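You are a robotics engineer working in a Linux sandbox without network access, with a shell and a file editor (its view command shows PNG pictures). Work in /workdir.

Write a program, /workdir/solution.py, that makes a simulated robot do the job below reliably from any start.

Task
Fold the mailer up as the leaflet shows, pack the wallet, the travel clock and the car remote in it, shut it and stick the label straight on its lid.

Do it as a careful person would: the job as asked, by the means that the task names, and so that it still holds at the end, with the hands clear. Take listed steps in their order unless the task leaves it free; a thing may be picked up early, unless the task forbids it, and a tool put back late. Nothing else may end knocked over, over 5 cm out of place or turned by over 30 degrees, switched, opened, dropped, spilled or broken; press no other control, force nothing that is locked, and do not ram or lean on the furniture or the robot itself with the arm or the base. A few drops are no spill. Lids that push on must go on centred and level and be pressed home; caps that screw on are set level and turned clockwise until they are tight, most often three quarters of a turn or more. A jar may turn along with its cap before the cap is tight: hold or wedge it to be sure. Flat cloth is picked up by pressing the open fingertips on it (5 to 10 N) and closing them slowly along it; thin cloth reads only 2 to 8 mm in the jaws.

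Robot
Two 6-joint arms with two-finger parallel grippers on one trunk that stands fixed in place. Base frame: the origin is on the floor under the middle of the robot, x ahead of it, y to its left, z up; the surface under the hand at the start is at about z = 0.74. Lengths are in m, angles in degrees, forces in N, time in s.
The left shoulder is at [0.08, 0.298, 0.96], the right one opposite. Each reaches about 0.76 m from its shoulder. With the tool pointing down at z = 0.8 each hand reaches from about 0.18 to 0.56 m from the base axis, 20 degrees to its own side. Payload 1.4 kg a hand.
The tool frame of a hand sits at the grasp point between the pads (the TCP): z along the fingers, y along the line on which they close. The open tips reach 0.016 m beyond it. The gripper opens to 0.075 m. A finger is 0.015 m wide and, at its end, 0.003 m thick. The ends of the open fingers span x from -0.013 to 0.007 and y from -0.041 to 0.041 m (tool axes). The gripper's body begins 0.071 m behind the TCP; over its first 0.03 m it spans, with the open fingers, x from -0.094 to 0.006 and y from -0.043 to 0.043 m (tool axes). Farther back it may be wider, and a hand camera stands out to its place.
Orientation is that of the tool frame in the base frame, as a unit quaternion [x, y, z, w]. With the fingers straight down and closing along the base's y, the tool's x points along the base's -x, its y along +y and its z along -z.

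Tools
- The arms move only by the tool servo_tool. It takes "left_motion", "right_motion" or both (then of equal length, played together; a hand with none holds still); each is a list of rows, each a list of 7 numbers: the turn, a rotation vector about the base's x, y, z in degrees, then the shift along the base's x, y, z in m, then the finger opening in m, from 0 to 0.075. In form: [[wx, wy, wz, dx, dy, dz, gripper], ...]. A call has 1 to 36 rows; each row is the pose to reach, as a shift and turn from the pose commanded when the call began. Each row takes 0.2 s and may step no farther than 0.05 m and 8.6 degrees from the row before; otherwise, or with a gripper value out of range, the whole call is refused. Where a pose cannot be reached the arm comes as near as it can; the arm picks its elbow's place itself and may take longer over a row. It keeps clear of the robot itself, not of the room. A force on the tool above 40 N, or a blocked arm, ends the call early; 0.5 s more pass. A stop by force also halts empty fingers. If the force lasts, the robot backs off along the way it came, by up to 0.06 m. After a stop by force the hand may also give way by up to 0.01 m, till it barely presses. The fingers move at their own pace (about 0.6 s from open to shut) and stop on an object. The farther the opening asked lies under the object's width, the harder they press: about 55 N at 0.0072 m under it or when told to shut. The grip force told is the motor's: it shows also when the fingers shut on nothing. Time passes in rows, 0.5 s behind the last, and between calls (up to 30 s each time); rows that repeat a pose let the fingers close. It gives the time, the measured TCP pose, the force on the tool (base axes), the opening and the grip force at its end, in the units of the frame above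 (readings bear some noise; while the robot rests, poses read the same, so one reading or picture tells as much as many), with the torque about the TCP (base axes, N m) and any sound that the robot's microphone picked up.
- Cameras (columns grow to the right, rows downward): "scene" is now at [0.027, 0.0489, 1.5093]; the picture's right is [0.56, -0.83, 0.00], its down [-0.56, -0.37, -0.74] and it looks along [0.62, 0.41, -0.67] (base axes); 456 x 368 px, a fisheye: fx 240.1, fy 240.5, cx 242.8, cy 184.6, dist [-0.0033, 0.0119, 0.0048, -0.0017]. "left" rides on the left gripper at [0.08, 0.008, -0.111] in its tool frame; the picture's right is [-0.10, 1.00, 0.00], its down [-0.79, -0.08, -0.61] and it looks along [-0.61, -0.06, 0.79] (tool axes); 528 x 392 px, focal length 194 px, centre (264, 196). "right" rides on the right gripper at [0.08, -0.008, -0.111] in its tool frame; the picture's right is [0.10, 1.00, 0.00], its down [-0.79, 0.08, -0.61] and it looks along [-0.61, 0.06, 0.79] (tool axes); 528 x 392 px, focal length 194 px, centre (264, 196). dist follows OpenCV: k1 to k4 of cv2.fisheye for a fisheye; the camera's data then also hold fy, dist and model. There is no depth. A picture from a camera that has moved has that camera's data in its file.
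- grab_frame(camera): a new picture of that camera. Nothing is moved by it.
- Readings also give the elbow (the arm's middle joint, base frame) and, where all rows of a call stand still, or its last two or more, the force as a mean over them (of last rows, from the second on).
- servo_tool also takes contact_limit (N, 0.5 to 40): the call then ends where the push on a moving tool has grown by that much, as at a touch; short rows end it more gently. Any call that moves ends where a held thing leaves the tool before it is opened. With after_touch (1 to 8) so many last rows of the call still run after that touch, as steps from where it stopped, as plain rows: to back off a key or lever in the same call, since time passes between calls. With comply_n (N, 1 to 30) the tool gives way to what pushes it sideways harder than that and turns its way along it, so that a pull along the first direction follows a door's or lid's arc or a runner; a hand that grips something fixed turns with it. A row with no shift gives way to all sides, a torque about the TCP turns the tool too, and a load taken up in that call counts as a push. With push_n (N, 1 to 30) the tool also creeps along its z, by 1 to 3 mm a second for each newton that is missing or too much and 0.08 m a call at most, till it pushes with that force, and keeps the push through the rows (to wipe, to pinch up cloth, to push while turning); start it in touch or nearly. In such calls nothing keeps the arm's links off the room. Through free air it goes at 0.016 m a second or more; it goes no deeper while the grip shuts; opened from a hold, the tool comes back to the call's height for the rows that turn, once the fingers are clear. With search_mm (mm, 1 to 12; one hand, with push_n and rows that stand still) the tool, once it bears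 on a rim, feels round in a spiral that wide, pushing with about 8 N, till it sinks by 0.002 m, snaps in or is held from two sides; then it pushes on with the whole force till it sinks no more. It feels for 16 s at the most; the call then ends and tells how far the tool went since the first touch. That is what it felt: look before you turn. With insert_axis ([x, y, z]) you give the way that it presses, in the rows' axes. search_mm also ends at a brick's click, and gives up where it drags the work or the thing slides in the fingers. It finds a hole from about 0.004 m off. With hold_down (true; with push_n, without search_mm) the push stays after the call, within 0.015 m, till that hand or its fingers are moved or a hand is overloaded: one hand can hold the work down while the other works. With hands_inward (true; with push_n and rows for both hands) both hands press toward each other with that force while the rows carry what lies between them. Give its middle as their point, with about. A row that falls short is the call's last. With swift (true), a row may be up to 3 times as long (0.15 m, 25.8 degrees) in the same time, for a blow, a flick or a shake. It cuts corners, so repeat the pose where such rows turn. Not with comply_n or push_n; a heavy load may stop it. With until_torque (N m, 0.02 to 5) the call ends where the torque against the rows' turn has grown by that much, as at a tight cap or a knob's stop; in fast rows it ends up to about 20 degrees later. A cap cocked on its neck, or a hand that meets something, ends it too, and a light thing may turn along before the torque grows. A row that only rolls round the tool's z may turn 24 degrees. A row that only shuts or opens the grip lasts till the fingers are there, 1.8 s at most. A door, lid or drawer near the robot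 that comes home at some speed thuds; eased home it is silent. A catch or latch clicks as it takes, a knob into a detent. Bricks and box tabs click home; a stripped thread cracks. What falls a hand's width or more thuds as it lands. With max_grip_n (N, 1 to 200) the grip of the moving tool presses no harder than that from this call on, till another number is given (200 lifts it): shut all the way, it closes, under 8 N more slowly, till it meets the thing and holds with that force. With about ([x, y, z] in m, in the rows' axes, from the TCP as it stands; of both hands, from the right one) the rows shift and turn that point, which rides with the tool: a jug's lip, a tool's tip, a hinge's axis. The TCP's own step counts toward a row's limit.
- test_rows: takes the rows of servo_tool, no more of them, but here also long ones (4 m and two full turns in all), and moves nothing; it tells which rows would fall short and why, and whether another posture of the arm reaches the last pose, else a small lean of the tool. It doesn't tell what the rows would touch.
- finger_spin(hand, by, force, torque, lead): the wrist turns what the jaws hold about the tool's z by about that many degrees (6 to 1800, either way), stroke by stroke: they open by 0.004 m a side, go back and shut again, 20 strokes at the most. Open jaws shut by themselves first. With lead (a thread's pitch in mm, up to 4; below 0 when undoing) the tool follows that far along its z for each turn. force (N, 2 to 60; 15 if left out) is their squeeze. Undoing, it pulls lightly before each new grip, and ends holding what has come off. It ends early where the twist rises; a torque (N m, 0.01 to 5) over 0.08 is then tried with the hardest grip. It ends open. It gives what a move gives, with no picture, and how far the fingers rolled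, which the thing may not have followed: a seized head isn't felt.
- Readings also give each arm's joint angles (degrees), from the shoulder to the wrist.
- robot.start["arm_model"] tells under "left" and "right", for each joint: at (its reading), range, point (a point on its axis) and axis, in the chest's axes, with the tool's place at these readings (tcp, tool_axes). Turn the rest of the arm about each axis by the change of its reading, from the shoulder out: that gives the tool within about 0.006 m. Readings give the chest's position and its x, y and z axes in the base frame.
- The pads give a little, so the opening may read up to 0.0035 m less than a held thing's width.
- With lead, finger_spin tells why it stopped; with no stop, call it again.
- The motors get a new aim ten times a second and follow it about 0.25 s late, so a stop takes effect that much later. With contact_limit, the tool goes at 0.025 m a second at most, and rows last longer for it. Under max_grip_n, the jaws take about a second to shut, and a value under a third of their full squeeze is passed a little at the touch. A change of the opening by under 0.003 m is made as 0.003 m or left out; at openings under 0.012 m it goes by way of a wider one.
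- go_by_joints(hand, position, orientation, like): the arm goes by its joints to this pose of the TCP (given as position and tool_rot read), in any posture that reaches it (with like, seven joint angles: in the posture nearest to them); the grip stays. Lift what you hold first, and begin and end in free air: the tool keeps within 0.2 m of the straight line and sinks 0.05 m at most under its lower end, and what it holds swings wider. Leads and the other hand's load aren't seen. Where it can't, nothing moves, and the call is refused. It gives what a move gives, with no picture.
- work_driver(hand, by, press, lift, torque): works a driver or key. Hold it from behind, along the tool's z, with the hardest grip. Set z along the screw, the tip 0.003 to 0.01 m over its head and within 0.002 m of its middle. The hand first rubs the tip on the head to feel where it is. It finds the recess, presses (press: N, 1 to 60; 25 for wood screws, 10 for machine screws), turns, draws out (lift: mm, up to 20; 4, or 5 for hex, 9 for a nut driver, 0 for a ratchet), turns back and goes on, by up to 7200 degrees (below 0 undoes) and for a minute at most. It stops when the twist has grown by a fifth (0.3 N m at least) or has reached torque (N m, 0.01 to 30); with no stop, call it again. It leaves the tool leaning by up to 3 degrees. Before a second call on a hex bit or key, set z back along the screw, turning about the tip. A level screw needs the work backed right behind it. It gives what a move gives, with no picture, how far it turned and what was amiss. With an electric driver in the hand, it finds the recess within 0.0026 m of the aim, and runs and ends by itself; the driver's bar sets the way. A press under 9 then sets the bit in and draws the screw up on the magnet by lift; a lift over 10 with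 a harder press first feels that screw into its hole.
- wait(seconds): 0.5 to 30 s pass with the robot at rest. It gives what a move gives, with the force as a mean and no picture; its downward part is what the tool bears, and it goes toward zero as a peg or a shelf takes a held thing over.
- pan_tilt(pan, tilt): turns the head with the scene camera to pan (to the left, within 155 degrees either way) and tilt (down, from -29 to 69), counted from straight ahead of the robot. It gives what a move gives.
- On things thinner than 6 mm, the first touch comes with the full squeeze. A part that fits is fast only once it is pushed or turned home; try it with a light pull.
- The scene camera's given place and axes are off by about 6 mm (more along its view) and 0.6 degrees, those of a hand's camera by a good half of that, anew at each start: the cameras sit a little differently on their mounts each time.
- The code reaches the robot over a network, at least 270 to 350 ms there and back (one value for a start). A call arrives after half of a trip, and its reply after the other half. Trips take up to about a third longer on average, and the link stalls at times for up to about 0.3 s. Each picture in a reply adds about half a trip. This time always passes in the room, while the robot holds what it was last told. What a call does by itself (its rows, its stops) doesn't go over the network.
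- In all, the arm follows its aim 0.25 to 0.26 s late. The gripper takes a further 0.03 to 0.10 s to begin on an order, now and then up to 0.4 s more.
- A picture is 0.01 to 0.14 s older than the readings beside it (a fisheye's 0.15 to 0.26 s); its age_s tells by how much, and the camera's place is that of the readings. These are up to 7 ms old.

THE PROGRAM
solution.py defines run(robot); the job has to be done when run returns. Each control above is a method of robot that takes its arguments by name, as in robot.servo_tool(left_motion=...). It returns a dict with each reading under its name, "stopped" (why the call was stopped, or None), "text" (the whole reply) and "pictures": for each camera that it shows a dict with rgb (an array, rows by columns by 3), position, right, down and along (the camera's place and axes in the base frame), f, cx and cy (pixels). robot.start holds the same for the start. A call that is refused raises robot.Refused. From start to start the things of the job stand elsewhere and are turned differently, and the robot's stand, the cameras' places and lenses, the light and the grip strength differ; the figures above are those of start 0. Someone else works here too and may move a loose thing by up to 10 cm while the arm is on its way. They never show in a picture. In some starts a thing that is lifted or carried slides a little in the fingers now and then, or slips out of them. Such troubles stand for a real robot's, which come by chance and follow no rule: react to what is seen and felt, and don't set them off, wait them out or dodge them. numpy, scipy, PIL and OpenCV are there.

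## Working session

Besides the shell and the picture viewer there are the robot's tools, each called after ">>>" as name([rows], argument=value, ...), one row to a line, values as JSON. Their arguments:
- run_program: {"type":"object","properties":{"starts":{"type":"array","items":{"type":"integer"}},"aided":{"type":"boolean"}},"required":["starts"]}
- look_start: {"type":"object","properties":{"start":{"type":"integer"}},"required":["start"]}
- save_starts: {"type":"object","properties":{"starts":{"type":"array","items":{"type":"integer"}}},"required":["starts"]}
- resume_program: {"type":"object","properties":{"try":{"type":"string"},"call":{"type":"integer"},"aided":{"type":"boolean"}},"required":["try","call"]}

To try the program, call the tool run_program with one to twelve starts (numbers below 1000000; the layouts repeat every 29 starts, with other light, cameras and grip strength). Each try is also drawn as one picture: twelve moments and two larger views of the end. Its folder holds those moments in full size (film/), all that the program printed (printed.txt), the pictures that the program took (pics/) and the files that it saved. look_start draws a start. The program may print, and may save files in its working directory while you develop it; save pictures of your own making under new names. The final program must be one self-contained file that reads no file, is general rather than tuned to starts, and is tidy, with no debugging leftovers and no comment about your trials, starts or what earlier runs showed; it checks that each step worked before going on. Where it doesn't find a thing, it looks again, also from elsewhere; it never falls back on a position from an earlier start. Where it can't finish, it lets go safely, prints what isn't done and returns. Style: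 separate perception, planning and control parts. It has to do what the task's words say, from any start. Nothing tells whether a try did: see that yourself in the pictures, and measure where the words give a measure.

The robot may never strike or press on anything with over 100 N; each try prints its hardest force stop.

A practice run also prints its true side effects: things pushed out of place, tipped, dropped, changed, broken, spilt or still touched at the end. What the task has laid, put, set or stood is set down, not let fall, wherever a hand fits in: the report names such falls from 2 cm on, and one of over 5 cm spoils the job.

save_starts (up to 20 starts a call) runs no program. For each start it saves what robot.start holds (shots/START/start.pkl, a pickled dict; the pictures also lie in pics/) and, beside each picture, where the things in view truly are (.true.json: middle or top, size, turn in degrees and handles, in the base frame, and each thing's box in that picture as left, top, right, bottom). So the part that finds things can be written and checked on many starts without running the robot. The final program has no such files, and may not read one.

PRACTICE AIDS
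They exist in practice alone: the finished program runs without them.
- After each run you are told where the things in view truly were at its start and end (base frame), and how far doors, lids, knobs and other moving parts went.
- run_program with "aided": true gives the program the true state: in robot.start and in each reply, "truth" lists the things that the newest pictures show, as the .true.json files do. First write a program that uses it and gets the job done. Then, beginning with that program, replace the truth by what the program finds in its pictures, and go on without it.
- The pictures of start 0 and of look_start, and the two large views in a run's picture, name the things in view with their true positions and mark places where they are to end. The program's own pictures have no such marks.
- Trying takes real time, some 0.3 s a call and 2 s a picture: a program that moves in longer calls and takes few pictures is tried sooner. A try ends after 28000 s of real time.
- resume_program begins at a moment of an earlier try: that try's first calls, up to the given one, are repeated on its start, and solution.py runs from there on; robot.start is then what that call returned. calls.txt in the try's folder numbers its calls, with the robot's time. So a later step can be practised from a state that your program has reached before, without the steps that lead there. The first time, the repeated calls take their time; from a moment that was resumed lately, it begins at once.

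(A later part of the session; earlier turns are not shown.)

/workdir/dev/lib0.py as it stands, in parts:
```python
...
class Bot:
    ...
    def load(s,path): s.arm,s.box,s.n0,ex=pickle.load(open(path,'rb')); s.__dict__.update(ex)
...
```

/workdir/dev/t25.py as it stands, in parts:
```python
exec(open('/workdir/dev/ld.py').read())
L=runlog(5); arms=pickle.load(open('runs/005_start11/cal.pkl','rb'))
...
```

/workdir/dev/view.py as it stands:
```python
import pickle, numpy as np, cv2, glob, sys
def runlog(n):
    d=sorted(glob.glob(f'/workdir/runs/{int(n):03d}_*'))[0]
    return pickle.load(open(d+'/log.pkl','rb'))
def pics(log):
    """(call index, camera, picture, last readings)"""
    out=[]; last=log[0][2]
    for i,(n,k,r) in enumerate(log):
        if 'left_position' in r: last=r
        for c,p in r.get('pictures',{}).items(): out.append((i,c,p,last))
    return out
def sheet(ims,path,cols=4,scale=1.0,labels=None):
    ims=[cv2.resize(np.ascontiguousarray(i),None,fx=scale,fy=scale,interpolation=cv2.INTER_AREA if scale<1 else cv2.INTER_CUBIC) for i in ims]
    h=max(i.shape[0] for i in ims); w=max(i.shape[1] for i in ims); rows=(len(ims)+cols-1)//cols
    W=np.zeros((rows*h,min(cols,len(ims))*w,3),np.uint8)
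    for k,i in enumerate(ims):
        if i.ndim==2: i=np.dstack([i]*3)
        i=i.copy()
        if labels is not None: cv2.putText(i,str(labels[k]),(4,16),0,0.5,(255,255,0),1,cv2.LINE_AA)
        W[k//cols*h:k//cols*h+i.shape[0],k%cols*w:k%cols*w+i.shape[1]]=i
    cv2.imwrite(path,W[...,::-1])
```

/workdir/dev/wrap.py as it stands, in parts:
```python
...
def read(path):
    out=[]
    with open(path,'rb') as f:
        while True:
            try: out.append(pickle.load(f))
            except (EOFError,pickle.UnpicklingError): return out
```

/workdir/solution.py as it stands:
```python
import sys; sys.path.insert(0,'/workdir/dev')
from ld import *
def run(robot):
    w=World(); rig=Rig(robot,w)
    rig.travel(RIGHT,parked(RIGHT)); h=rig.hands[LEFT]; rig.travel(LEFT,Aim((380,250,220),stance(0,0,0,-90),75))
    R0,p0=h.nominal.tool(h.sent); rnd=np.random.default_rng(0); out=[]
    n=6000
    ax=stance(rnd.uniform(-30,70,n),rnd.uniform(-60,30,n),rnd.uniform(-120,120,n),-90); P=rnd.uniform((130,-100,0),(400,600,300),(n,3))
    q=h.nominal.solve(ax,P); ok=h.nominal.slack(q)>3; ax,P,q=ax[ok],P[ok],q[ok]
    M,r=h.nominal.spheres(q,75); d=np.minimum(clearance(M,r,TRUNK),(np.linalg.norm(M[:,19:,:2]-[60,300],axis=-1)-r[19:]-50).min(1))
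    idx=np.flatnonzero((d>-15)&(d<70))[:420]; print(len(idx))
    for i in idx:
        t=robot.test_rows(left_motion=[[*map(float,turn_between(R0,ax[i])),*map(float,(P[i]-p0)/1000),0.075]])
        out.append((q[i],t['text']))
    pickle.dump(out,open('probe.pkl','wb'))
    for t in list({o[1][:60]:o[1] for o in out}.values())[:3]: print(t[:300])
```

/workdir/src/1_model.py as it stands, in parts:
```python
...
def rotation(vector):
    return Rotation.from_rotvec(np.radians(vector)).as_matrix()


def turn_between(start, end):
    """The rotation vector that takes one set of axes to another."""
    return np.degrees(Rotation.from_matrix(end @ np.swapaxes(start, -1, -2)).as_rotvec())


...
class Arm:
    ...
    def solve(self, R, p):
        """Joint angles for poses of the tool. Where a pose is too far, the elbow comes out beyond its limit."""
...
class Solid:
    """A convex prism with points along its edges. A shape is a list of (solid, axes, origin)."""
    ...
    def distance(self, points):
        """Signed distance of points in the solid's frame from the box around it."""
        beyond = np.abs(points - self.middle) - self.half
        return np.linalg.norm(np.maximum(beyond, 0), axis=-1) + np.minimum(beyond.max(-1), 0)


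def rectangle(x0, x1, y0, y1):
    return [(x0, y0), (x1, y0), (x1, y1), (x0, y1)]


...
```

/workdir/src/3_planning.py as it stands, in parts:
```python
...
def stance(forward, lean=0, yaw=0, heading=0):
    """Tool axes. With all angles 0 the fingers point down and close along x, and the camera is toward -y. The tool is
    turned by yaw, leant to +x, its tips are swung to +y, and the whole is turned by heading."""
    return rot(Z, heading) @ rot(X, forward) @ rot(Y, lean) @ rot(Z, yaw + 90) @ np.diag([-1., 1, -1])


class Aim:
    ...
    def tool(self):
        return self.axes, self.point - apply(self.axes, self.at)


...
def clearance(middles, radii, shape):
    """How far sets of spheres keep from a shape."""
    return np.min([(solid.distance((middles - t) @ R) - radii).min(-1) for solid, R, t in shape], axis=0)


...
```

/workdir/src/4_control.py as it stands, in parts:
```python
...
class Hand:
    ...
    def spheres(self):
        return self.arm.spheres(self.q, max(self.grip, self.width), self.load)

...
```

```bash
cd /workdir; cat src/2_perception.py; cat dev/devrun.py dev/mk.sh dev/ld.py
```

```text
# ======================================================================================================================
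# Perception
# ======================================================================================================================

class Picture:
    """A picture with its camera's place and its pixels sorted by colour, measured against the table's own."""

    def __init__(self, shot, axes, origin, arms, tint=None):
        self.axes, self.origin = axes, origin
        self.focal = np.array([shot['f'], shot.get('fy', shot['f'])])
        self.fisheye = shot['dist'] if shot.get('model') == 'fisheye' else None
        self.centre = np.array([shot['cx'], shot['cy']]) - 0.5
        self.rgb = cv2.GaussianBlur(np.asarray(shot['rgb'], np.float32), (0, 0), 0.7)
        log = np.log(self.rgb + 5)
        warm, red, light = log[..., 0] - log[..., 2], log[..., 0] - log[..., 1], log.mean(2)
        if tint is None:
            lit = light > np.log(35)
            bluest = lit & (np.abs(warm - np.percentile(warm[lit], 4)) < 0.1)
            tint = np.median(warm[bluest]), np.median(red[bluest])
        self.tint = tint
        warm, red = warm - tint[0], red - tint[1]
        table = warm < 0.14
        light = light - np.median(light[table & (light > np.log(35))] if table.mean() > 0.03 else light)
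        table &= light > -0.9
        card = (warm > 0.55) & (red < 0.62)
        seen = ~self.hidden_by(*arms)
        grey = seen & ~table & (warm < 0.55)
        self.layers = {'table': table, 'card': card, 'ground': table | card, 'thing': seen & ~table & ~card,
                       'red': seen & (red > 0.62), 'pale': grey & (light > -0.15), 'dark': grey & (light < -0.25),
                       'white': grey & (light > 0.1)}
        self.layers['not white'] = ~self.layers['white'] & (light < 0.35) & seen

    def project(self, points):
        local = (points - self.origin) @ self.axes
        if self.fisheye is None:
            return self.centre + self.focal * local[..., :2] / np.maximum(local[..., 2:], 5)
        off = np.linalg.norm(local[..., :2], axis=-1, keepdims=True) + 1e-9
        angle = np.arctan2(off, local[..., 2:])
        bent = angle * np.polyval([*self.fisheye[::-1], 1], angle ** 2)
        return self.centre + self.focal * local[..., :2] * bent / off

    def paint(self, clouds):
        """The mask of the pixels that convex clouds of points cover."""
        mask = np.zeros(self.rgb.shape[:2], np.uint8)
        for cloud in clouds:
            cloud = cloud[(cloud - self.origin) @ self.axes[:, 2] > 15]
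            if len(cloud) > 2:
                cv2.fillConvexPoly(mask, cv2.convexHull((16 * self.project(cloud)).astype(np.int32)), 1, shift=4)
        return mask > 0

    def cover(self, shape):
        return self.paint(np.vstack([solid.corners, solid.points[::3]]) @ R.T + t for solid, R, t in shape)

    def hidden_by(self, middles, radii):
        apart = np.linalg.norm(middles - self.origin, axis=1) > radii + 35
        ball = unit(np.array([v for v in itertools.product((-1, 0, 1), repeat=3) if any(v)], float))
        return self.paint(middles[apart, None] + (radii[apart, None, None] + 3) * ball)

    def read(self, mask, pixels):
        """A mask's values at pixels; False outside the picture."""
        u, v = np.moveaxis(np.round(pixels).astype(int), -1, 0)
        height, width = mask.shape
        return (u >= 0) & (u < width) & (v >= 0) & (v < height) & mask[v.clip(0, height - 1), u.clip(0, width - 1)]

    def silhouette(self, shape):
        """The points on a shape's outline in this picture: their solid, place in it, pixel and outward normal."""
        found = []
        for number, (solid, R, t) in enumerate(shape):
            eye = (self.origin - t) @ R
            across = unit(np.cross(solid.starts - eye, solid.tangents))
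            heights = (solid.corners - eye) @ across.T
            sense = (heights.max(0) < 0.01).astype(int) - (heights.min(0) > -0.01)
            chosen = sense[solid.edge_of] != 0
            edges, local = solid.edge_of[chosen], solid.points[chosen]
            if solid.half[2] <= BOARD / 2:      # a board's cut edge is dark: the edge that shows is its near face's
                local[:, 2] = solid.middle[2] + np.copysign(solid.half[2], eye[2])
            found.append((np.full(len(edges), number), local, local @ R.T + t, solid.tangents[edges] @ R.T,
                          (sense[:, None] * across)[edges] @ R.T))
        owners, local, points, tangents, outward = map(np.concatenate, zip(*found))
        pixels = self.project(points)
        normals = unit(self.project(points + 0.2 * tangents) - pixels)[:, ::-1] * [1, -1]
        normals *= np.sign(((self.project(points + 0.2 * outward) - pixels) * normals).sum(1, keepdims=True))
        clear = ~self.cover(shape)
        free = self.read(clear, pixels + 2.8 * normals) & self.read(clear, pixels + 4.5 * normals)
        free &= (points - self.origin) @ self.axes[:, 2] > 30
        return owners[free], local[free], pixels[free], normals[free]

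    def find_edges(self, pixels, normals, radius, inside, outside):
        """Where along each normal one layer gives way to another: whether it does, and how many pixels out."""
        steps = np.arange(-radius - 3, radius + 3.1, 0.5)
        track = pixels[:, None] + steps[:, None] * normals[:, None]
        colours = np.stack([map_coordinates(self.rgb[..., c], [track[..., 1], track[..., 0]], order=1)
                            for c in range(3)], -1)
        change = np.linalg.norm(colours[:, 7:-3] - colours[:, 3:-7], axis=-1)
        peak = (change[:, 1:-1] >= change[:, :-2]) & (change[:, 1:-1] >= change[:, 2:])
        valid = self.read(self.layers[inside], track[:, 1:-11]) & self.read(self.layers[outside], track[:, 11:-1])
        strength = change[:, 1:-1] * peak * valid / (1 + (steps[6:-6] / (2 * radius)) ** 2)
        best, rows = strength.argmax(1), np.arange(len(pixels))
        before, at, after = (change[rows, best + k] for k in range(3))
        fine = np.clip(0.25 * (before - after) / np.minimum(before - 2 * at + after, -1e-6), -0.25, 0.25)
        return strength[rows, best] > 8, steps[6:-6][best] + fine

    def shadow(self, points):
        """Where on the table's plane the camera sees points."""
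        return (self.origin + (points - self.origin) * self.origin[2] / (self.origin[2] - points[:, 2:]))[:, :2]


PLAN_STEP = 4


def plan_grid(middle, half):
    xs, ys = (m + PLAN_STEP * np.arange(-(h // PLAN_STEP), h // PLAN_STEP + 1) for m, h in zip(middle, half))
    return np.stack(np.meshgrid(xs, ys, 0., indexing='ij'), -1)[:, :, 0]


def large_patches(mask, share, width):
    """The patches of a mask that are wider than so many cells and have a share of the largest one's area."""
    _, patches, stats, _ = cv2.connectedComponentsWithStats(cv2.morphologyEx(np.uint8(mask), cv2.MORPH_OPEN, np.ones((width, width))))
    areas = stats[1:, cv2.CC_STAT_AREA]
    return np.isin(patches, 1 + np.flatnonzero(areas >= share * areas.max(initial=0)))


def find_table(picture):
    """The rectangle round the table's colour."""
    grid = plan_grid((600, 0), (480, 950))
    blue = large_patches(picture.read(picture.layers['table'], picture.project(grid)), 0.1, 7)
    if not blue.any():
        raise Trouble('the table is not in view')
    return cv2.boxPoints(cv2.minAreaRect(np.float32(grid[blue][:, :2]))).astype(float)


def find_leaflet(picture, world):
    """The upright block round the leaflet's pale patch that takes up least of the table."""
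    grid = plan_grid((600, 0), (480, 950))
    on_table = world.inside_table(grid) > 20
    pale = large_patches(picture.read(picture.layers['pale'], picture.project(grid)) & on_table, 1, 3)
    if pale.sum() * PLAN_STEP ** 2 < 150 ** 2:
        return []
    blocks = []
    for yaw in range(0, 90, 2):
        patch, table = (to_local((0, 0, yaw), grid[cells])[:, :2] for cells in (pale, on_table))
        low, high = patch.min(0), patch.max(0)
        blocks.append((((table >= low) & (table <= high)).all(1).sum(), yaw, low[0], high[0], low[1], high[1]))
    _, yaw, *bounds = min(blocks)
    return alone(Solid(rectangle(*bounds), 0, 270, 50), rot(Z, yaw))


def match(picture, contrast, shape, guess, reach, yaws):
    """The pose near a guess at which a shape's shadow covers most of its colour and is ringed by the ground's.

    contrast gives for points on the table 1 where they show the colour and -1 where they show the ground.
    """
    shadows = [[picture.shadow(corners_of([one])) for one in moved(shape, *frame([*guess[:2], yaw]))] for yaw in yaws]
    cloud = np.concatenate(sum(shadows, []))
    middle, half = (cloud.max(0) + cloud.min(0)) / 2, np.ptp(cloud, axis=0) / 2 + 24
    plan, patch = np.float32(contrast(plan_grid(middle, half + reach))), plan_grid(middle, half)
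    best = (-np.inf, None)
    for yaw, shadow in zip(yaws, shadows):
        mask = np.zeros(patch.shape[:2], np.uint8)
        for points in shadow:
            cells = 16 * (points - patch[0, 0, :2])[:, ::-1] / PLAN_STEP
            cv2.fillConvexPoly(mask, cv2.convexHull(cells.astype(np.int32)), 1, shift=4)
        ring = cv2.dilate(mask, np.ones((9, 9))) - mask
        scores = cv2.matchTemplate(plan, np.float32(mask / mask.sum() - ring / ring.sum()) / 2, cv2.TM_CCORR)
        cell = np.unravel_index(scores.argmax(), scores.shape)
        if scores[cell] > best[0]:
            shift = PLAN_STEP * (cell - (np.array(scores.shape) - 1) / 2)
            best = scores[cell], np.array([*(guess[:2] + shift * (1 - corners_of(shape)[:, 2].mean() / picture.origin[2])), yaw])
    return best


Fit = namedtuple('Fit', 'values covariance count share')


def fit(pictures, shape_of, start, spread, inside, outside, radii):
    """The values near a start for which a shape's outline lies on the edges in the pictures."""
    start = np.array(start, float)
    values, prior, nudge = start.copy(), np.diag(1 / np.square(spread, dtype=float)), 0.05
    for radius in radii:
        shape = shape_of(values)
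        nudged = [[np.array(column) for column in list(zip(*shape_of(values + nudge * e)))[1:]] for e in np.eye(len(start))]
        slopes, gaps, expected = [np.zeros((0, len(start)))], [np.zeros(0)], 0
        for picture in pictures:
            owners, local, pixels, normals = picture.silhouette(shape)
            if not len(owners):
                continue
            found, gap = picture.find_edges(pixels, normals, radius, inside, outside)
            shifts = [((picture.project(apply(R[owners], local) + t[owners]) - pixels) * normals).sum(1) for R, t in nudged]
            slopes.append(np.stack(shifts, 1)[found] / nudge)
            gaps.append(gap[found])
            expected += (picture.read(picture.layers[inside], pixels - 3 * normals)
                         | picture.read(picture.layers[outside], pixels - 3 * normals)).sum()
        slopes, gaps, step = np.concatenate(slopes), np.concatenate(gaps), np.zeros(len(start))
        for scale in radius * np.array([1, 0.5, 0.3, 0.2, 0.2]):
            weights = 1 / (1 + ((gaps - slopes @ step) / scale) ** 2)
            information = slopes.T @ (weights[:, None] * slopes) + prior
            step = np.linalg.solve(information, slopes.T @ (weights * gaps) + prior @ (start - values))
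        values += step
    count = int((np.abs(gaps - slopes @ step) < 1.5).sum())
    return Fit(values, np.linalg.inv(information), count, count / max(expected, 1))


# How a thing looks: its colour and the ground's for finding it, and the layers on the two sides of its outline.
Look = namedtuple('Look', 'colour ground inside outside period')
LOOKS = {'mailer': Look('card', 'table', 'card', 'table', 360),
         'wallet': Look('red', 'ground', 'thing', 'ground', 180),
         'clock': Look('pale', 'ground', 'thing', 'ground', 180),
         'remote': Look('dark', 'ground', 'thing', 'ground', 180),
         'label': Look('white', 'dark', 'white', 'not white', 180)}
Sighting = namedtuple('Sighting', 'camera motors axes origin weight placing')


class Calibration:
    """The errors of both arms and of the scene camera, worked out from sightings of the flat blank."""

    ARM_SPREAD = np.r_[0.7, 1, 1, 1.5, 1.5, 3, [0.25] * 3, [3.5] * 3, [0.5] * 3, [5] * 3]
    USUAL = -0.75 * np.isin(np.arange(42), (13, 31))           # both shoulders lean back a little
    SCENE_SPREAD = np.r_[[0.6] * 3, 6, 6, 9]
    HAND_NOISE, SCENE_NOISE = np.r_[[0.05] * 3, [0.3] * 3], np.r_[[0.01] * 3, [0.1] * 3]

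    def __init__(self):
        self.errors = self.USUAL.copy()
        self.placings = []
        self.sightings = []

    def arm(self, side, errors=None):
        errors = self.errors if errors is None else errors
        return Arm(side, errors[:18] if side == RIGHT else errors[18:36])

    def scene(self, axes, origin, errors=None):
        errors = self.errors if errors is None else errors
        return axes @ rotation(errors[36:39]), origin + axes @ errors[39:42]

    def add(self, picture, camera, state):
        """Measures a camera's place from the blank. state holds the arm's motor angles or the scene camera's place."""
        pose, origin = self.placings[-1], picture.origin
        blank = moved(mailer_shape({}), *frame(pose))

        def seen_from(shift):
            back = rotation(shift[:3]).T
            return moved(blank, back, origin - back @ (origin + shift[3:]))

        first = not any(s.camera == camera for s in self.sightings)
        radii = (8, 5, 3, 3) if camera == 'scene' else (40, 28, 18, 10, 5, 3, 3) if first else (24, 14, 8, 4, 3)
        found = fit([picture], seen_from, np.zeros(6), [4] * 3 + [15] * 3, 'card', 'table', radii)
        if found.count < 70 or found.share < 0.6:
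            return False
        R, t = frame(pose)
        noise = self.SCENE_NOISE if camera == 'scene' else self.HAND_NOISE
        weight = np.linalg.cholesky(np.linalg.inv(0.5 * found.covariance + np.diag(noise ** 2))).T
        self.sightings.append(Sighting(camera, state, R.T @ rotation(found.values[:3]) @ picture.axes,
                                       R.T @ (origin + found.values[3:] - t), weight, len(self.placings) - 1))
        return True

    def misfits(self, values):
        """How far each sighting lies from what the errors and the blank's placings predict, in spreads."""
        placings, misfits = values[42:].reshape(-1, 3), np.zeros((len(self.sightings), 6))
        for camera in {s.camera for s in self.sightings}:
            numbers = [n for n, s in enumerate(self.sightings) if s.camera == camera]
            _, states, axes, origins, weights, placing = zip(*(self.sightings[n] for n in numbers))
            if camera == 'scene':
                own_axes, own_origins = self.scene(*map(np.array, zip(*states)), values)
            else:
                arm = self.arm(camera, values)
                own_axes, own_origins = arm.camera(arm.from_motors(np.array(states)))
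            R, t = frame(placings[list(placing)])
< truncated lines 269-274 >
...ps in which sightings that fit badly count less."""
        values = np.r_[self.errors, np.ravel(self.placings)]
        usual = np.r_[self.USUAL, values[42:]]
        prior = np.diag(np.r_[self.ARM_SPREAD, self.ARM_SPREAD, self.SCENE_SPREAD, np.full(len(values) - 42, 100)] ** -2.)
        for _ in range(2):
            gaps = self.misfits(values).ravel()
            slopes = np.stack([self.misfits(values + 0.01 * e).ravel() - gaps for e in np.eye(len(values))], 1) / 0.01
            weights = np.ones(len(gaps))
            for _ in range(6):
                step = np.linalg.solve(slopes.T @ (weights[:, None] * slopes) + prior, prior @ (usual - values) - slopes.T @ (weights * gaps))
                weights = np.repeat(1 / (1 + ((gaps + slopes @ step).reshape(-1, 6) ** 2).mean(1) / 9), 6)
            values = values + step
        self.errors, self.placings = values[:42], list(values[42:].reshape(-1, 3))
        return np.sqrt(np.mean(self.misfits(values) ** 2, axis=1))


class Eyes:
    """Takes pictures and keeps the world up to date with them. A camera is 'scene' or a hand's side."""

    def __init__(self, rig, world):
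        self.rig, self.world = rig, world
        self.calibration = Calibration()
        self.tints = {}

    def take(self, camera):
        """A new picture, and the state of the camera from which its place was reckoned."""
        shot = self.rig.grab(camera)
        if camera == 'scene':
            u, _, v = np.linalg.svd(np.array([shot['right'], shot['down'], shot['along']]).T)
            state = u @ v, 1000 * np.array(shot['position']) - TABLE_TOP
            place = self.calibration.scene(*state)
        else:
            hand = self.rig.hands[camera]
            state = hand.bent_motors()
            place = hand.arm.camera(hand.arm.from_motors(state))
        arms = [np.concatenate(parts) for parts in zip(*(hand.spheres() for hand in self.rig.hands.values()))]
        picture = Picture(shot, *place, arms, self.tints.get(camera))
        self.tints[camera] = picture.tint
        return picture, state

    def pictures(self, *cameras):
        return [self.take(camera)[0] for camera in cameras]

    def calibrate(self, camera):
        """Adds a sighting of the flat blank, if the camera sees enough of it."""
        picture, state = self.take(camera)
        if not self.calibration.add(picture, camera, state):
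            return False
        self.misfits = self.calibration.solve()
        for side, hand in self.rig.hands.items():
            hand.arm = self.calibration.arm(side)
        self.world.poses['mailer'] = self.calibration.placings[-1]
        return True

    def search(self, name, picture, guess=(500, 0, 0), reach=(400, 760), turn=180, step=10):
        """The coarse pose of a thing near a guess, or None."""
        world, look, pose = self.world, LOOKS[name], np.array(guess, float)
        layer = picture.layers[look.colour].astype(int) - picture.layers[look.ground]
        if name in ITEM_SIZES:
            layer *= ~picture.cover(world.shape('feeder') + world.leaflet)

        def contrast(grid):
            pixels = picture.project(grid)
            return (picture.read(layer > 0, pixels).astype(int) - picture.read(layer < 0, pixels)) * (world.inside_table(grid) > 0)

        shape, turn = world.shape(name, (0, 0, 0)), min(turn, look.period / 2)
        _, pose = match(picture, contrast, shape, pose, np.array(reach), pose[2] + np.arange(-turn, turn + 1, step))
        self.score, pose = match(picture, contrast, shape, pose, np.array([40, 40]), pose[2] + step * np.arange(-1, 1.1, 0.25))
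        return pose if self.score > 0.3 else None

    def find_feeder(self, picture):
        """The pose of the label on its feeder, which lies behind it, or None."""
        pose = self.search('label', picture)
        if pose is None:
            return None
        pose = max((pose + [0, 0, turn] for turn in (0, 90, 180, 270)),
                   key=lambda turned: picture.layers['thing'][picture.cover(self.world.shape('feeder', turned))].mean())
        return self.refine('label', [picture], pose).values

    def refine(self, name, pictures, guess, radii=(8, 5, 3), spread=(12, 12, 10)):
        look = LOOKS[name]
        return fit(pictures, lambda pose: self.world.shape(name, pose), guess, spread, look.inside, look.outside, radii)

    def scan_fold(self, pictures, name, angles):
        """Sets a fold to the angle at which the mailer covers most card and least table in the pictures."""
        R, t = frame(self.world.poses['mailer'])
        worth = [p.layers['card'].astype(float) - p.layers['table'] for p in pictures]
        sizes = [np.sum((p.origin - t) ** 2) / np.prod(p.focal) for p in pictures]
        scores = []
        for angle in angles:
            shape = moved(mailer_shape({**self.world.folds, name: angle}), R, t)
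            scores.append(sum(size * w[p.cover(shape)].sum() for p, w, size in zip(pictures, worth, sizes))
                          - 0.5 * abs(angle - self.world.folds[name]))
        self.world.folds[name] = float(angles[int(np.argmax(scores))])

    def fit_mailer(self, pictures, loose, radii, spread=(8, 8, 4)):
        """Fits the mailer's pose and its loose folds to the pictures."""
        world = self.world

        def shape_of(values):
            return moved(mailer_shape({**world.folds, **dict(zip(loose, values[3:]))}), *frame(values[:3]))

        start = np.r_[world.poses['mailer'], [world.folds[name] for name in loose]]
        return fit(pictures, shape_of, start, np.r_[spread, [4] * len(loose)], 'card', 'table', radii)

    def find_item(self, name, picture):
        """The pose of an item, near where it was or else anywhere, or None."""
        near = self.search(name, picture, self.world.poses[name], (130, 130)) if name in self.world.poses else None
        pose = self.search(name, picture) if near is None else near
        return None if pose is None else self.refine(name, [picture], pose, (4, 3), (4, 4, 5)).values

    def find_blank(self, picture):
        pose = self.search('mailer', picture)
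        return None if pose is None else self.refine('mailer', [picture], pose).values

    def notice_shift(self):
        """Begins a new placing of the blank if it has been moved since the last."""
        picture, = self.pictures('scene')
        known = self.calibration.placings[-1]
        found = self.refine('mailer', [picture], known)
        if found.share < 0.6 or np.abs((found.values - known) * [1, 1, 3]).max() > 4:
            pose = self.find_blank(picture)
            self.calibration.placings.append(found.values if pose is None else pose)

    def close_up(self, name, side):
        """Measures the pose of an item or the label with a hand's camera. Tells whether it is about where it was."""
        found = self.refine(name, self.pictures(side), self.world.poses[name], (18, 10, 5, 3))
        if found.count < 25 or found.share < 0.5:
            return False
        self.world.poses[name] = found.values
        return True

    def track_mailer(self, pictures, scans):
        """Measures the mailer's pose and folds. scans gives the angles to try for the folds that may have changed much."""
        world = self.world
        loose = [name for name in PANELS if name in scans or name in world.loose]
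        for reach in (0, 40, 160):
            if reach:
                pose = self.search('mailer', pictures[0], world.poses['mailer'], (reach, reach), reach / 4, 5)
                world.poses['mailer'] = world.poses['mailer'] if pose is None else pose
            world.poses['mailer'] = self.fit_mailer(pictures, [], (12, 7, 4)).values
            for name, angles in scans.items():
                self.scan_fold(pictures, name, angles)
            found = self.fit_mailer(pictures, loose, (6, 4, 3))
            world.poses['mailer'] = found.values[:3]
            world.folds.update(zip(loose, found.values[3:]))
            self.share = found.share
            if found.count > 100 and found.share > 0.6:
                return True
        return False
"""dev run: logs, compares vision with the truth, may put the truth in its place, checkpoints"""
import os,traceback
TN={'mailer front wall':'front','mailer back wall':'back','mailer lid':'lid','mailer tuck flap':'tuck'}
for _s in('left','right'): TN.update({f'mailer {_s} outer wall':f'{_s} outer',f'mailer {_s} wall top':f'{_s} top',f'mailer {_s} inner wall':f'{_s} inner',f'mailer {_s} lid wing':f'{_s} wing',f'mailer {_s} back ear':f'{_s} back ear',f'mailer {_s} front ear':f'{_s} front ear'})
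TI={'wallet':'wallet','clock':'travel clock','remote':'car remote','label':'label','mailer':'mailer'}
def short(n): return ''.join(w[0] for w in n.split()) if ' ' in n else n[:2]
def devrun(robot,upto=99,aid=True,ck=None,after=None):
    r=W.Rec(robot); out=open('dev.txt','w',buffering=1); S={'G':None,'k':0}
    def log(*a): print(f'{r.n:3d} {r.time:5.0f}',*a,file=out)
    r.log=log
    if ck:
        job,S=pickle.load(open(ck,'rb')); job.rig.robot=r; job.planner.stages=work_stages(); r.n=S['n']
    else: job=Job(r)
    def tp(n):
        t=r.truth.get(TI[n])
        if not t: return None
        p=np.array([1000*t['centre'][0],1000*t['centre'][1],t['yaw']-90*(n in ITEM_SIZES)])
        if S['G'] is not None:
            a,b=S['G']; p=np.r_[to_world(a,to_local(b,p*[1,1,0]))[:2],p[2]+a[2]-b[2]]
        return p
    def tf(since): return {TN[n]:t['now'] for n,t in r.truth.items() if n in TN and t['at']>=since}
    def fs(F): return ' '.join(f'{short(n)}={v:.0f}' for n,v in F.items() if abs(v)>2.5)
    def track(self,pictures,scans):
        before=(job.poses['mailer'].copy(),dict(job.folds),set(job.world.loose)); t0=time.process_time(); ok=TRACK(self,pictures,scans); F=tf(r.n-2); P=tp('mailer')
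        r.mark('look',dict(before=before,scans={k:list(v) for k,v in scans.items()},pose=P,folds=F,got=(job.poses['mailer'],dict(job.folds)),holds=list(job.holds),places=[(p.axes,p.origin,p.tint) for p in pictures],arms=[np.concatenate(x) for x in zip(*(h.spheres() for h in job.hands.values()))],table=job.world.table))
        if P is None: log('look',ok,job.poses['mailer'].round(),f'sh {self.share:.2f}',fs(job.folds)); return ok
        d=pose_change(P,job.poses['mailer']); bad={n:job.folds[n]-v for n,v in F.items() if abs(job.folds[n]-v)>4}
        log('look',list(scans),P.round(),'moved',pose_change(before[0],P).round(),fs(F),'| err',d.round(1),fs(bad),f'sh {self.share:.2f} {time.process_time()-t0:.1f}s','' if ok else 'LOST')
        if aid:
            if np.abs(d*[1,1,2]).max()>3: job.poses['mailer']=P
            job.folds.update({n:F[n] for n in bad}); return True
        return ok
    def close(self,name,side):
        b=job.poses[name]; ok=CLOSE(self,name,side); P=tp(name)
        if P is not None:
            e=lambda p:(lambda d:np.r_[d[:2],wrap(d[2],180)].round(1))(pose_change(P,p)); log('close',name,ok,'scene err',e(b),'err',e(job.poses[name]))
        return ok
    TRACK,CLOSE=Eyes.track_mailer,Eyes.close_up; Eyes.track_mailer=track; Eyes.close_up=close
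    def traced(cls,name,f=lambda *a:a):
        g=getattr(cls,name)
        def h(self,*a,**k):
            log('>',name,*f(*a)); return g(self,*a,**k)
        setattr(cls,name,h)
    traced(Worker,'back_off'); traced(Preparer,'put_aside',lambda n,s:[n]); traced(Preparer,'carry',lambda n,s,a:[n,s,a[1].point.round(),'w',round(job.hands[s].width,1)]); traced(Planner,'raking'); traced(Planner,'drag_stroke',lambda ro:[ro[0].round(),ro[-1].round()])
    steps=job.steps(); res='OK'
    try:
        for k in range(S['k'],min(upto,len(steps))):
            title,f=steps[k]; S.update(k=k,n=r.n); job.rig.robot=None; pickle.dump((job,S),open(f'ck{k}.pkl','wb')); job.rig.robot=r; log('==',k,title)
            f()
            if k==1:
                T=tp('mailer'); log('cal',job.eyes.misfits.round(1),job.eyes.calibration.errors.round(1),len(job.eyes.calibration.placings))
                if T is not None: S['G']=(job.poses['mailer'].copy(),T); log('gauge',pose_change(T,job.poses['mailer']).round(1))
            if k==2: log('places',{k:tuple(map(int,v)) for k,v in job.planner.places.items()})
        if after: after(job,r,log)
    except Exception as e:
        res=f'FAIL {title}: {e!r}'; log(res,traceback.format_exc() if not isinstance(e,Trouble) else '')
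    try: job.back_off(); job.eyes.pictures('scene',*SIDES); log('end',fs(tf(r.n-2))); job.park()
    except Exception as e: log('park',repr(e))
    print(res,round(r.time)); log('END',res)
#!/bin/bash
# dev build: mk.sh "devrun arguments" [extra file]
cd /workdir
{ cat src/[0-9]*.py; echo; echo "import sys,time,pickle; sys.path.insert(0,'/workdir/dev'); import wrap as W; np.set_printoptions(suppress=True,precision=2,linewidth=400); cv2.setNumThreads(1)"
  echo "import types; _m=types.ModuleType('sol'); _m.__dict__.update(globals()); sys.modules['sol']=_m"
  echo "for _v in list(globals().values()):"; echo "    if isinstance(_v,type) and _v.__module__==__name__: _v.__module__='sol'"
  cat dev/devrun.py; [ -n "$2" ] && cat $2; echo "def run(robot): devrun(robot,$1)"; } > solution.py
python -m py_compile solution.py
import sys,glob,pickle,time; sys.path.insert(0,'/workdir/dev')
for _f in sorted(glob.glob('/workdir/src/[0-9]*.py')): exec(compile(open(_f).read(),_f,'exec'))
np.set_printoptions(suppress=True,precision=2,linewidth=200)
from view import sheet, runlog, pics
from util import camR, truth, load
def overlay(p,shape,scale=2,col=(255,255,0),im=None):
    if im is None: im=cv2.resize(np.clip(p.rgb,0,255).astype(np.uint8),None,fx=scale,fy=scale,interpolation=cv2.INTER_CUBIC)
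    o,l,u,n=p.silhouette(shape)
    for a in u: cv2.circle(im,tuple((((a+.5)*scale-.5)*8).astype(int)),5,col,-1,cv2.LINE_AA,3)
    return im
NOARMS=(np.zeros((0,3)),np.zeros(0))
import wrap as W
def logof(n,start=None):
    return W.read(sorted(glob.glob(f'/workdir/runs/{int(n):03d}_start{"*" if start is None else start}/log.bin'))[0])
def grabs(log):
    """(call, camera, shot, hands' motors, widths)"""
    H={s:Hand(s) for s in SIDES}; out=[]
    for i,n,k,r in log:
        if n=='mark': continue
        if 'left_position' in r:
            for h in H.values(): h.read(r)
        if n=='grab_frame':
            c=k['camera']; out.append((i,{'left':LEFT,'right':RIGHT}.get(c,c),r['pictures'][c],{s:H[s].motors for s in SIDES},{s:H[s].width for s in SIDES}))
    return out
def picture_of(g,cal,tint=None):
    i,c,shot,m,w=g; arms=[np.concatenate(x) for x in zip(*(cal.arm(s).spheres(cal.arm(s).from_motors(m[s]),w[s]) for s in SIDES))]
    if c=='scene':
        state=camR(shot),1000*np.array(shot['position'])-TABLE_TOP; place=cal.scene(*state)
    else: state=m[c]; place=cal.arm(c).camera(cal.arm(c).from_motors(state))
    return Picture(shot,*place,arms,tint),state
def alltruth(s):
    return {n:np.array([1000*t['centre'][0],1000*t['centre'][1],t['yaw']]) for n,t in truth(s%29).items() if 'yaw' in t and 'centre' in t}
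```

```bash
cd /workdir; cat solution.py | tail -40; cat dev/wrap.py; cat > /tmp/a.py <<'E'
exec(open('/workdir/dev/ld.py').read())
P=pickle.load(open('/workdir/runs/098_start11/probe.pkl','rb'))
import collections,re
print(collections.Counter(re.sub(r'[\d.]+','#',t)[:140] for q,t in P).most_common(12))
E
python /tmp/a.py
```

```text
import sys; sys.path.insert(0,'/workdir/dev')
from ld import *
def run(robot):
    w=World(); rig=Rig(robot,w)
    rig.travel(RIGHT,parked(RIGHT)); h=rig.hands[LEFT]; rig.travel(LEFT,Aim((380,250,220),stance(0,0,0,-90),75))
    R0,p0=h.nominal.tool(h.sent); rnd=np.random.default_rng(0); out=[]
    n=6000
    ax=stance(rnd.uniform(-30,70,n),rnd.uniform(-60,30,n),rnd.uniform(-120,120,n),-90); P=rnd.uniform((130,-100,0),(400,600,300),(n,3))
    q=h.nominal.solve(ax,P); ok=h.nominal.slack(q)>3; ax,P,q=ax[ok],P[ok],q[ok]
    M,r=h.nominal.spheres(q,75); d=np.minimum(clearance(M,r,TRUNK),(np.linalg.norm(M[:,19:,:2]-[60,300],axis=-1)-r[19:]-50).min(1))
    idx=np.flatnonzero((d>-15)&(d<70))[:420]; print(len(idx))
    for i in idx:
        t=robot.test_rows(left_motion=[[*map(float,turn_between(R0,ax[i])),*map(float,(P[i]-p0)/1000),0.075]])
        out.append((q[i],t['text']))
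    pickle.dump(out,open('probe.pkl','wb'))
    for t in list({o[1][:60]:o[1] for o in out}.values())[:3]: print(t[:300])
"""dev harness: logs calls, keeps pictures and truth on disk, checkpoints"""
import pickle, os, time, traceback, gzip
import numpy as np
class Rec:
    def __init__(s,robot):
        s.r=robot; s.start=robot.start; s.Refused=robot.Refused; s.n=0; s.f=open('log.bin','wb'); s.truth={}; s.time=0; s.log=print; s.put('start',{},robot.start)
    def put(s,n,k,r):
        s.time=r.get('time_s',s.time)
        for t in r.get('truth',[]): s.truth[t['name']]=dict(t,at=s.n)
        for a in r:
            if 'leant' in a or 'out of reach' in a or a=='heard': s.log('   NOTE',a,r[a])
        if r.get('stopped'): s.log('   STOP',r['stopped'][:110])
        pickle.dump((s.n,n,k,{a:b for a,b in r.items() if a not in('text','arm_model')}),s.f); s.f.flush()
    def mark(s,tag,data): pickle.dump((s.n,'mark',tag,data),s.f); s.f.flush()
    def __getattr__(s,n):
        if n.startswith('__'): raise AttributeError(n)
        f=getattr(s.r,n)
        def g(**k):
            r=f(**k); s.n+=1; s.put(n,k,r); return r
        return g
def read(path):
    out=[]
    with open(path,'rb') as f:
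        while True:
            try: out.append(pickle.load(f))
            except (EOFError,pickle.UnpicklingError): return out
[('every row is in reach', 402), ("left hand would fall short: row # (row #: the arm would meet the robot's body; short by # m and # degrees; no clear posture reaches the last", 11), ("left hand would fall short: row # (row #: the arm would meet the robot's body; short by # m and # degrees; another posture of the arm reache", 4), ('left hand would fall short: row # (row #: joint # at its end (# is at the shoulder); short by # m and # degrees; another posture of the arm ', 3)]
```

```bash
cd /workdir; cat > /tmp/a.py <<'E'
exec(open('/workdir/dev/ld.py').read())
P=pickle.load(open('/workdir/runs/098_start11/probe.pkl','rb'))
A=Arm(LEFT)
import re
rows=[]
extra=[([31.5,-5.6,142.6,51,53.8,-6],'body real'),([-78.6,-42.7,152,51.6,-34,17],'body real'),([-92.6,-30.5,133.7,70.5,-31.7,-11.8],'body real')]
for q,t in P+[(np.array(a,float),b) for a,b in extra]:
    M,r=A.spheres(q,75)
    pl=clearance(M,r,TRUNK[:1]); post=clearance(M,r,TRUNK[1:])
    own=(np.linalg.norm(M[19:,None]-M[None,:5],axis=-1)-r[:5]-r[19:,None]); k=np.unravel_index(own.argmin(),own.shape)
    sh=Solid(rectangle(10,110,250,350),150,265,500).distance(M[19:])-r[19:]
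    rows.append(('body' in t,pl,post,own.min(),sh.min(),q,A.tool(q)[1],M[19+k[0]],re.findall(r'short by ([\d.]+) m and ([\d.]+)',t)))
for r in rows:
    if r[0]: print('B plate %.0f post %.0f own %.0f sh %.0f'%r[1:5],r[5].round(),r[6].round(),r[7].round(),r[8])
ok=[r for r in rows if not r[0]]
for j,n in ((1,'plate'),(2,'post'),(3,'own'),(4,'sh')):
    print(n,np.sort([r[j] for r in ok])[:14].round())
E
python /tmp/a.py; grep -n "body" runs/097_start*/dev.txt | cut -c1-300
```

```text
B plate -7 post 247 own 15 sh 1 [ 63.  11. 139.  71.  52.  59.] [198. 334. 158.] [ 67. 375. 196.] [('0.043', '13.0')]
B plate -8 post 252 own 135 sh 88 [ 29.  40. 135.  43.  40.  81.] [200. 295.   7.] [181. 313.  75.] [('0.071', '15.0')]
B plate -0 post 255 own 133 sh 117 [ 56.  24. 151.  -2.  66.  49.] [288. 386.  48.] [176. 483. 151.] [('0.075', '20.0')]
B plate -8 post 175 own 114 sh 64 [-36.  -7. 158. -14.  13.  -0.] [272.  97.  98.] [226. 181. 251.] [('0.005', '1.0')]
B plate 65 post 103 own -8 sh -13 [-63. -24. 132.  81. -57. -54.] [215. 258. 253.] [ 74. 240. 268.] [('0.006', '2.0')]
B plate 5 post 241 own 114 sh 95 [ 21.  26. 163. -35.  64.  19.] [290. 236.  44.] [233. 376. 143.] [('0.031', '10.0')]
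B plate -10 post 50 own 136 sh 231 [-75.  59.  75.  63. -30.  13.] [245. -24.  37.] [192.   9. 166.] [('0.005', '1.0')]
B plate -0 post 213 own -11 sh -25 [  6. -13. 143.  61.  28.  30.] [173. 253. 147.] [109. 338. 242.] [('0.014', '2.0')]
B plate -11 post 143 own 103 sh 65 [-48.  11. 157.   4. -10.  42.] [225. 203.  19.] [187. 158. 189.] [('0.024', '8.0')]
B plate -5 post 227 own 82 sh 57 [ -3.  40. 140.  30. -27.  37.] [177. 393.  13.] [184. 384. 155.] [('0.025', '5.0')]
B plate -5 post 259 own 119 sh 106 [ 54.  31. 163. -65.  45.  27.] [311. 473.  32.] [175. 470. 150.] [('0.053', '11.0')]
B plate 10 post 268 own 153 sh 135 [ 76.  38. 149. -14.  70.  39.] [252. 458.  18.] [108. 518. 108.] [('0.124', '28.0')]
B plate 1 post 167 own 35 sh -12 [ -1. -22. 153.  39.  57.  31.] [195. 170. 161.] [122. 292. 175.] [('0.036', '11.0')]
B plate 27 post 59 own 18 sh -11 [ 58. -52. 162.  23.  59.  -5.] [260. 348. 217.] [123. 309. 201.] [('0.035', '18.0')]
B plate -14 post 132 own 94 sh 51 [-12.   5. 148.  44.  49. -74.] [179. 118. 151.] [238. 250. 211.] [('0.004', '1.0')]
B plate 40 post 218 own 2 sh 9 [ 32.  -6. 143.  51.  54.  -6.] [249. 255. 184.] [142. 294. 270.] []
B plate -6 post 67 own -7 sh -15 [-79. -43. 152.  52. -34.  17.] [185. 204. 183.] [119. 304. 260.] []
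B plate 42 post 10 own -11 sh 18 [-93. -30. 134.  70. -32. -12.] [134. 177. 226.] [ 63. 271. 307.] []
plate [-15. -10. -10.  -9.  -9.  -9.  -8.  -7.  -6.  -2.  -1.   0.   1.   1.]
post [12. 14. 21. 31. 33. 33. 45. 49. 51. 55. 60. 62. 63. 67.]
own [ 0.  3.  6.  8.  8. 15. 16. 16. 16. 17. 19. 22. 22. 23.]
sh [-3. -1.  1.  4.  4.  5.  8.  8. 13. 13. 15. 15. 15. 16.]
runs/097_start11/dev.txt:3: 46    87    NOTE left hand out of reach, approached as far as the arm can row 14 (row 14: the arm would meet the robot's body; short by 0.007 m and 2.0 degrees)
runs/097_start11/dev.txt:6: 48    91    NOTE left hand out of reach, approached as far as the arm can row 7 (row 7: the arm would meet the robot's body; short by 0.008 m and 0.0 degrees)
runs/097_start18/dev.txt:3: 37    64    NOTE left hand out of reach, approached as far as the arm can row 10 (row 10: the arm would meet the robot's body; short by 0.007 m and 2.0 degrees)
runs/097_start6/dev.txt:3: 49    89    NOTE left hand out of reach, approached as far as the arm can row 7 (row 7: the arm would meet the robot's body; short by 0.017 m and 5.0 degrees)
runs/097_start6/dev.txt:6: 51    94    NOTE left hand out of reach, approached as far as the arm can row 11 (row 11: the arm would meet the robot's body; short by 0.012 m and 0.0 degrees)
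```

```bash
cd /workdir; cat >> /tmp/a.py <<'E'
print()
R0,p0=Aim((380,250,220),stance(0,0,0,-90),75).tool
for r in rows:
    if r[0] and r[8]:
        R,p=A.tool(r[5]); d=float(r[8][0][0])*1000; s=1-d/np.linalg.norm(p-p0)
        q=A.solve(rotation(s*turn_between(R0,R))@R0,p0+s*(p-p0)); M,rr=A.spheres(q,75)
        big=Solid(rectangle(-150,160,-550,550),60,150,500); dd=big.distance(M)-rr; k=dd.argmin()
        own=(np.linalg.norm(M[19:,None]-M[None,:5],axis=-1)-rr[:5]-rr[19:,None]).min()
        print('stop: plate %.0f'%dd[k],k,M[k].round(),rr[k],'own %.0f'%own,'sh %.0f'%(Solid(rectangle(10,110,250,350),150,265,500).distance(M[19:])-rr[19:]).min(), q.round())
for r in sorted(ok,key=lambda r:r[1])[:12]:
    M,rr=A.spheres(r[5],75); dd=big.distance(M)-rr; k=dd.argmin(); print('ok: plate %.0f'%dd[k],k,M[k].round(),rr[k])
print(np.sort([ (big.distance(A.spheres(r[5],75)[0])-rr).min() for r in ok])[:20].round())
E
python /tmp/a.py | tail -30
```

```text
sh [-3. -1.  1.  4.  4.  5.  8.  8. 13. 13. 15. 15. 15. 16.]

stop: plate 38 48 [209. 385. 172.] 16.0 own 0 sh -16 [ 45.  -5. 138.  60.  49.  31.]
stop: plate -12 36 [172. 389. 127.] 24.0 own 105 sh 53 [ 19.  19. 136.  42.  38.  52.]
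stop: plate -5 36 [179. 376. 134.] 24.0 own 111 sh 52 [ 32.  -4. 150.   8.  41.  21.]
stop: plate -7 36 [177. 201. 127.] 24.0 own 117 sh 62 [-36.  -8. 157. -12.  13.  -0.]
stop: plate 65 0 [ 61. 299. 260.] 45.0 own -4 sh -11 [-59. -25. 132.  77. -55. -48.]
stop: plate -2 36 [182. 312.  84.] 24.0 own 114 sh 74 [ 16.   9. 158. -14.  53.  14.]
stop: plate -5 34 [ 179. -127.  169.] 31.0 own 136 sh 227 [-74.  58.  76.  63. -30.  12.]
stop: plate 10 52 [173. 217. 162.] 8.0 own -9 sh -14 [  4. -12. 140.  61.  26.  27.]
stop: plate 5 59 [181. 195.  80.] 16.0 own 98 sh 68 [-43.   7. 152.  13.  -9.  39.]
stop: plate 4 56 [178. 333.  57.] 14.0 own 76 sh 62 [ -4.  35. 138.  36. -24.  34.]
stop: plate -3 36 [181. 427.  72.] 24.0 own 110 sh 101 [ 40.   6. 162. -33.  30.  24.]
stop: plate -21 36 [163. 374. 137.] 24.0 own 100 sh 35 [ 39.  -6. 153.   6.  35.  12.]
stop: plate 38 36 [143. 294. 212.] 24.0 own 24 sh 9 [ -2. -19. 144.  43.  47.  23.]
stop: plate 57 0 [ 52. 295. 252.] 45.0 own 27 sh 12 [ 33. -43. 150.  29.  36.  -8.]
stop: plate -10 47 [164. 191. 150.] 14.0 own 96 sh 53 [-11.   6. 146.  46.  48. -72.]
ok: plate -15 36 [169.   4. 142.] 24.0
ok: plate -10 36 [174. 373. 143.] 24.0
ok: plate -27 36 [136. 547. 102.] 24.0
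ok: plate -9 41 [150. 282. 149.] 8.0
ok: plate -9 36 [162. 179. 165.] 24.0
ok: plate -9 45 [165. 154. 146.] 14.0
ok: plate -8 62 [132. 100. 157.] 15.0
ok: plate -7 48 [162. 327. 159.] 16.0
ok: plate -6 36 [175.  27. 160.] 24.0
ok: plate -12 36 [172. 469. 137.] 24.0
ok: plate -1 41 [167. 140. 143.] 8.0
ok: plate 0 36 [184. 406. 142.] 24.0
[-60. -57. -46. -28. -28. -27. -22. -22. -18. -15. -13. -12. -10.  -9.  -9.  -9.  -8.  -7.  -6.  -6.]
```

```bash
cd /workdir; cat runs/097_start24/dev.txt | cut -c1-330; cat dev/view.py | head -40; cat dev/u5.py
```

```text
  2     2 == 0 find the things
  7    11 == 1 measure the arms
 66   129 cal [0.2 1.3 0.6 1.  0.6 1.  1.3 0.8 0.8 0.8 0.7 0.6 0.5 0.9 0.3 1.7 1.8 0.1] [-0.1  0.1 -0.1  3.8  2.3 -1.4 -0.4 -0.1 -0.  -0.1  0.   2.6 -0.2 -1.1 -0.   6.5 -0.8 -5.4 -0.1 -0.  -0.1 -0.8  2.   2.9  0.1  0.2  0.  -1.4 -2.4  1.6  0.2 -0.6 -0.  -2.1 -2.4 -0.4 -0.1 -0.1  0.6 -4.7  5.7 -6.5] 3
 66   129 gauge [-3.  -6.7 -1.1]
 66   129 == 2 lay the blank straight
 66   129 > put_aside remote
 67   129 > raking remote
 73   157 close remote False scene err [2.7 0.4 4.9] err [2.7 0.4 4.9]
 77   170 close remote False scene err [ 2.9 -0.8 -2. ] err [ 2.9 -0.8 -2. ]
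 81   182 close remote True scene err [ 3.1 -0.1  3.6] err [4.9 2.1 1.8]
 82   188 > carry remote 1 [ 475. -297.    6.] w 33.3
 86   200 > drag_stroke [ 371.  110. -121.] [410.  35. -90.]
 94   224 look [] [ 399.   61. -103.] moved [-11.  26. -13.]  | err [ 0.8  0.  -0. ]  sh 0.88 0.1s 
 94   224 > drag_stroke [ 400.   61. -103.] [410.  35. -90.]
102   240 look [] [407.  50. -98.] moved [-3. 15. -8.]  | err [ 0.3  0.3 -0.1]  sh 0.90 0.1s 
102   240 places {'prise': (410, 35, -90), 'tilt': (410, 35, -90), 'walls': (410, 35, -90), 'right': (410, 35, -90), 'left': (410, 35, -90), 'pack': (410, 35, -90), 'shut': (410, 35, -90)}
102   240 == 3 raise the inner walls
107   246 look [] [407.  50. -98.] moved [-0. -0.  0.]  | err [-0.5  0.5 -0.2]  sh 0.92 0.1s 
118   283 look ['right inner'] [407.  50. -98.] moved [ 1. -0.  0.] ri=47 | err [ 0.3  0.2 -0.1]  sh 0.90 0.1s 
129   320 look ['left inner'] [407.  50. -98.] moved [-0. -0.  0.] li=46 ri=47 | err [ 0.1 -0.3 -0.1]  sh 0.90 0.1s 
129   320 == 4 raise the long walls
140   359 look ['front'] [409.  49. -99.] moved [ 2. -1. -1.] li=47 ri=47 | err [-0.6  0.   0.8]  sh 0.90 0.1s 
152   401 look ['back'] [344.  40. -81.] moved [-65.  -9.  17.] li=46 ri=50 | err [-2.7  0.1 -0.1] li=15 ri=8 sh 0.65 0.3s 
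165   448 look ['back'] [378.  37. -94.] moved [-32.   2.  -4.] li=49 ri=50 | err [-5.4  0.2  0.5] li=10 ri=10 sh 0.60 0.5s LOST
177   490 look ['back'] [354.  33. -91.] moved [-24.  -5.   3.] li=47 ri=50 | err [-4.5 -0.   0.4] li=11 ri=9 sh 0.61 0.1s 
190   535 look ['back'] [381.  26. -79.] moved [-29.  -9.  11.] li=55 ri=48 | err [-6.2 -0.6 -0.2] li=-9 ri=7 sh 0.59 0.5s LOST
190   535 FAIL raise the long walls: Trouble('the back panel does not stay folded') 
190   535 > back_off
193   535 end li=55 ri=48
195   547 END FAIL raise the long walls: Trouble('the back panel does not stay folded')
import pickle, numpy as np, cv2, glob, sys
def runlog(n):
    d=sorted(glob.glob(f'/workdir/runs/{int(n):03d}_*'))[0]
    return pickle.load(open(d+'/log.pkl','rb'))
def pics(log):
    """(call index, camera, picture, last readings)"""
    out=[]; last=log[0][2]
    for i,(n,k,r) in enumerate(log):
        if 'left_position' in r: last=r
        for c,p in r.get('pictures',{}).items(): out.append((i,c,p,last))
    return out
def sheet(ims,path,cols=4,scale=1.0,labels=None):
    ims=[cv2.resize(np.ascontiguousarray(i),None,fx=scale,fy=scale,interpolation=cv2.INTER_AREA if scale<1 else cv2.INTER_CUBIC) for i in ims]
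    h=max(i.shape[0] for i in ims); w=max(i.shape[1] for i in ims); rows=(len(ims)+cols-1)//cols
    W=np.zeros((rows*h,min(cols,len(ims))*w,3),np.uint8)
    for k,i in enumerate(ims):
        if i.ndim==2: i=np.dstack([i]*3)
        i=i.copy()
        if labels is not None: cv2.putText(i,str(labels[k]),(4,16),0,0.5,(255,255,0),1,cv2.LINE_AA)
        W[k//cols*h:k//cols*h+i.shape[0],k%cols*w:k%cols*w+i.shape[1]]=i
    cv2.imwrite(path,W[...,::-1])
from ld import *
def world_of(s):
    w=World(); st=load(s); shot=st['pictures']['scene']; p=Picture(shot,camR(shot),1000*np.array(shot['position'])-TABLE_TOP,NOARMS)
    T=alltruth(s); w.table=find_table(p); w.leaflet=find_leaflet(p,w)
    w.poses['mailer']=T['mailer']
    w.poses['label']=w.poses['feeder']=T.get('label',np.array([520,-330,-90.]))
    for n,tn in (('wallet','wallet'),('clock','travel clock'),('remote','car remote')): w.poses[n]=T.get(tn,np.array([620,450,0.]))-[0,0,90]
    return w
if __name__=='__main__':
  for s in map(int,sys.argv[1:]):
    w=world_of(s); t=time.time(); print(s,w.table.min(0).round(),w.table.max(0).round(),w.poses['label'],end=' ')
    try: plan_workplaces(w,{k:Arm(k) for k in SIDES})
    except Trouble as e: print(e)
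    print(round(time.time()-t))
```

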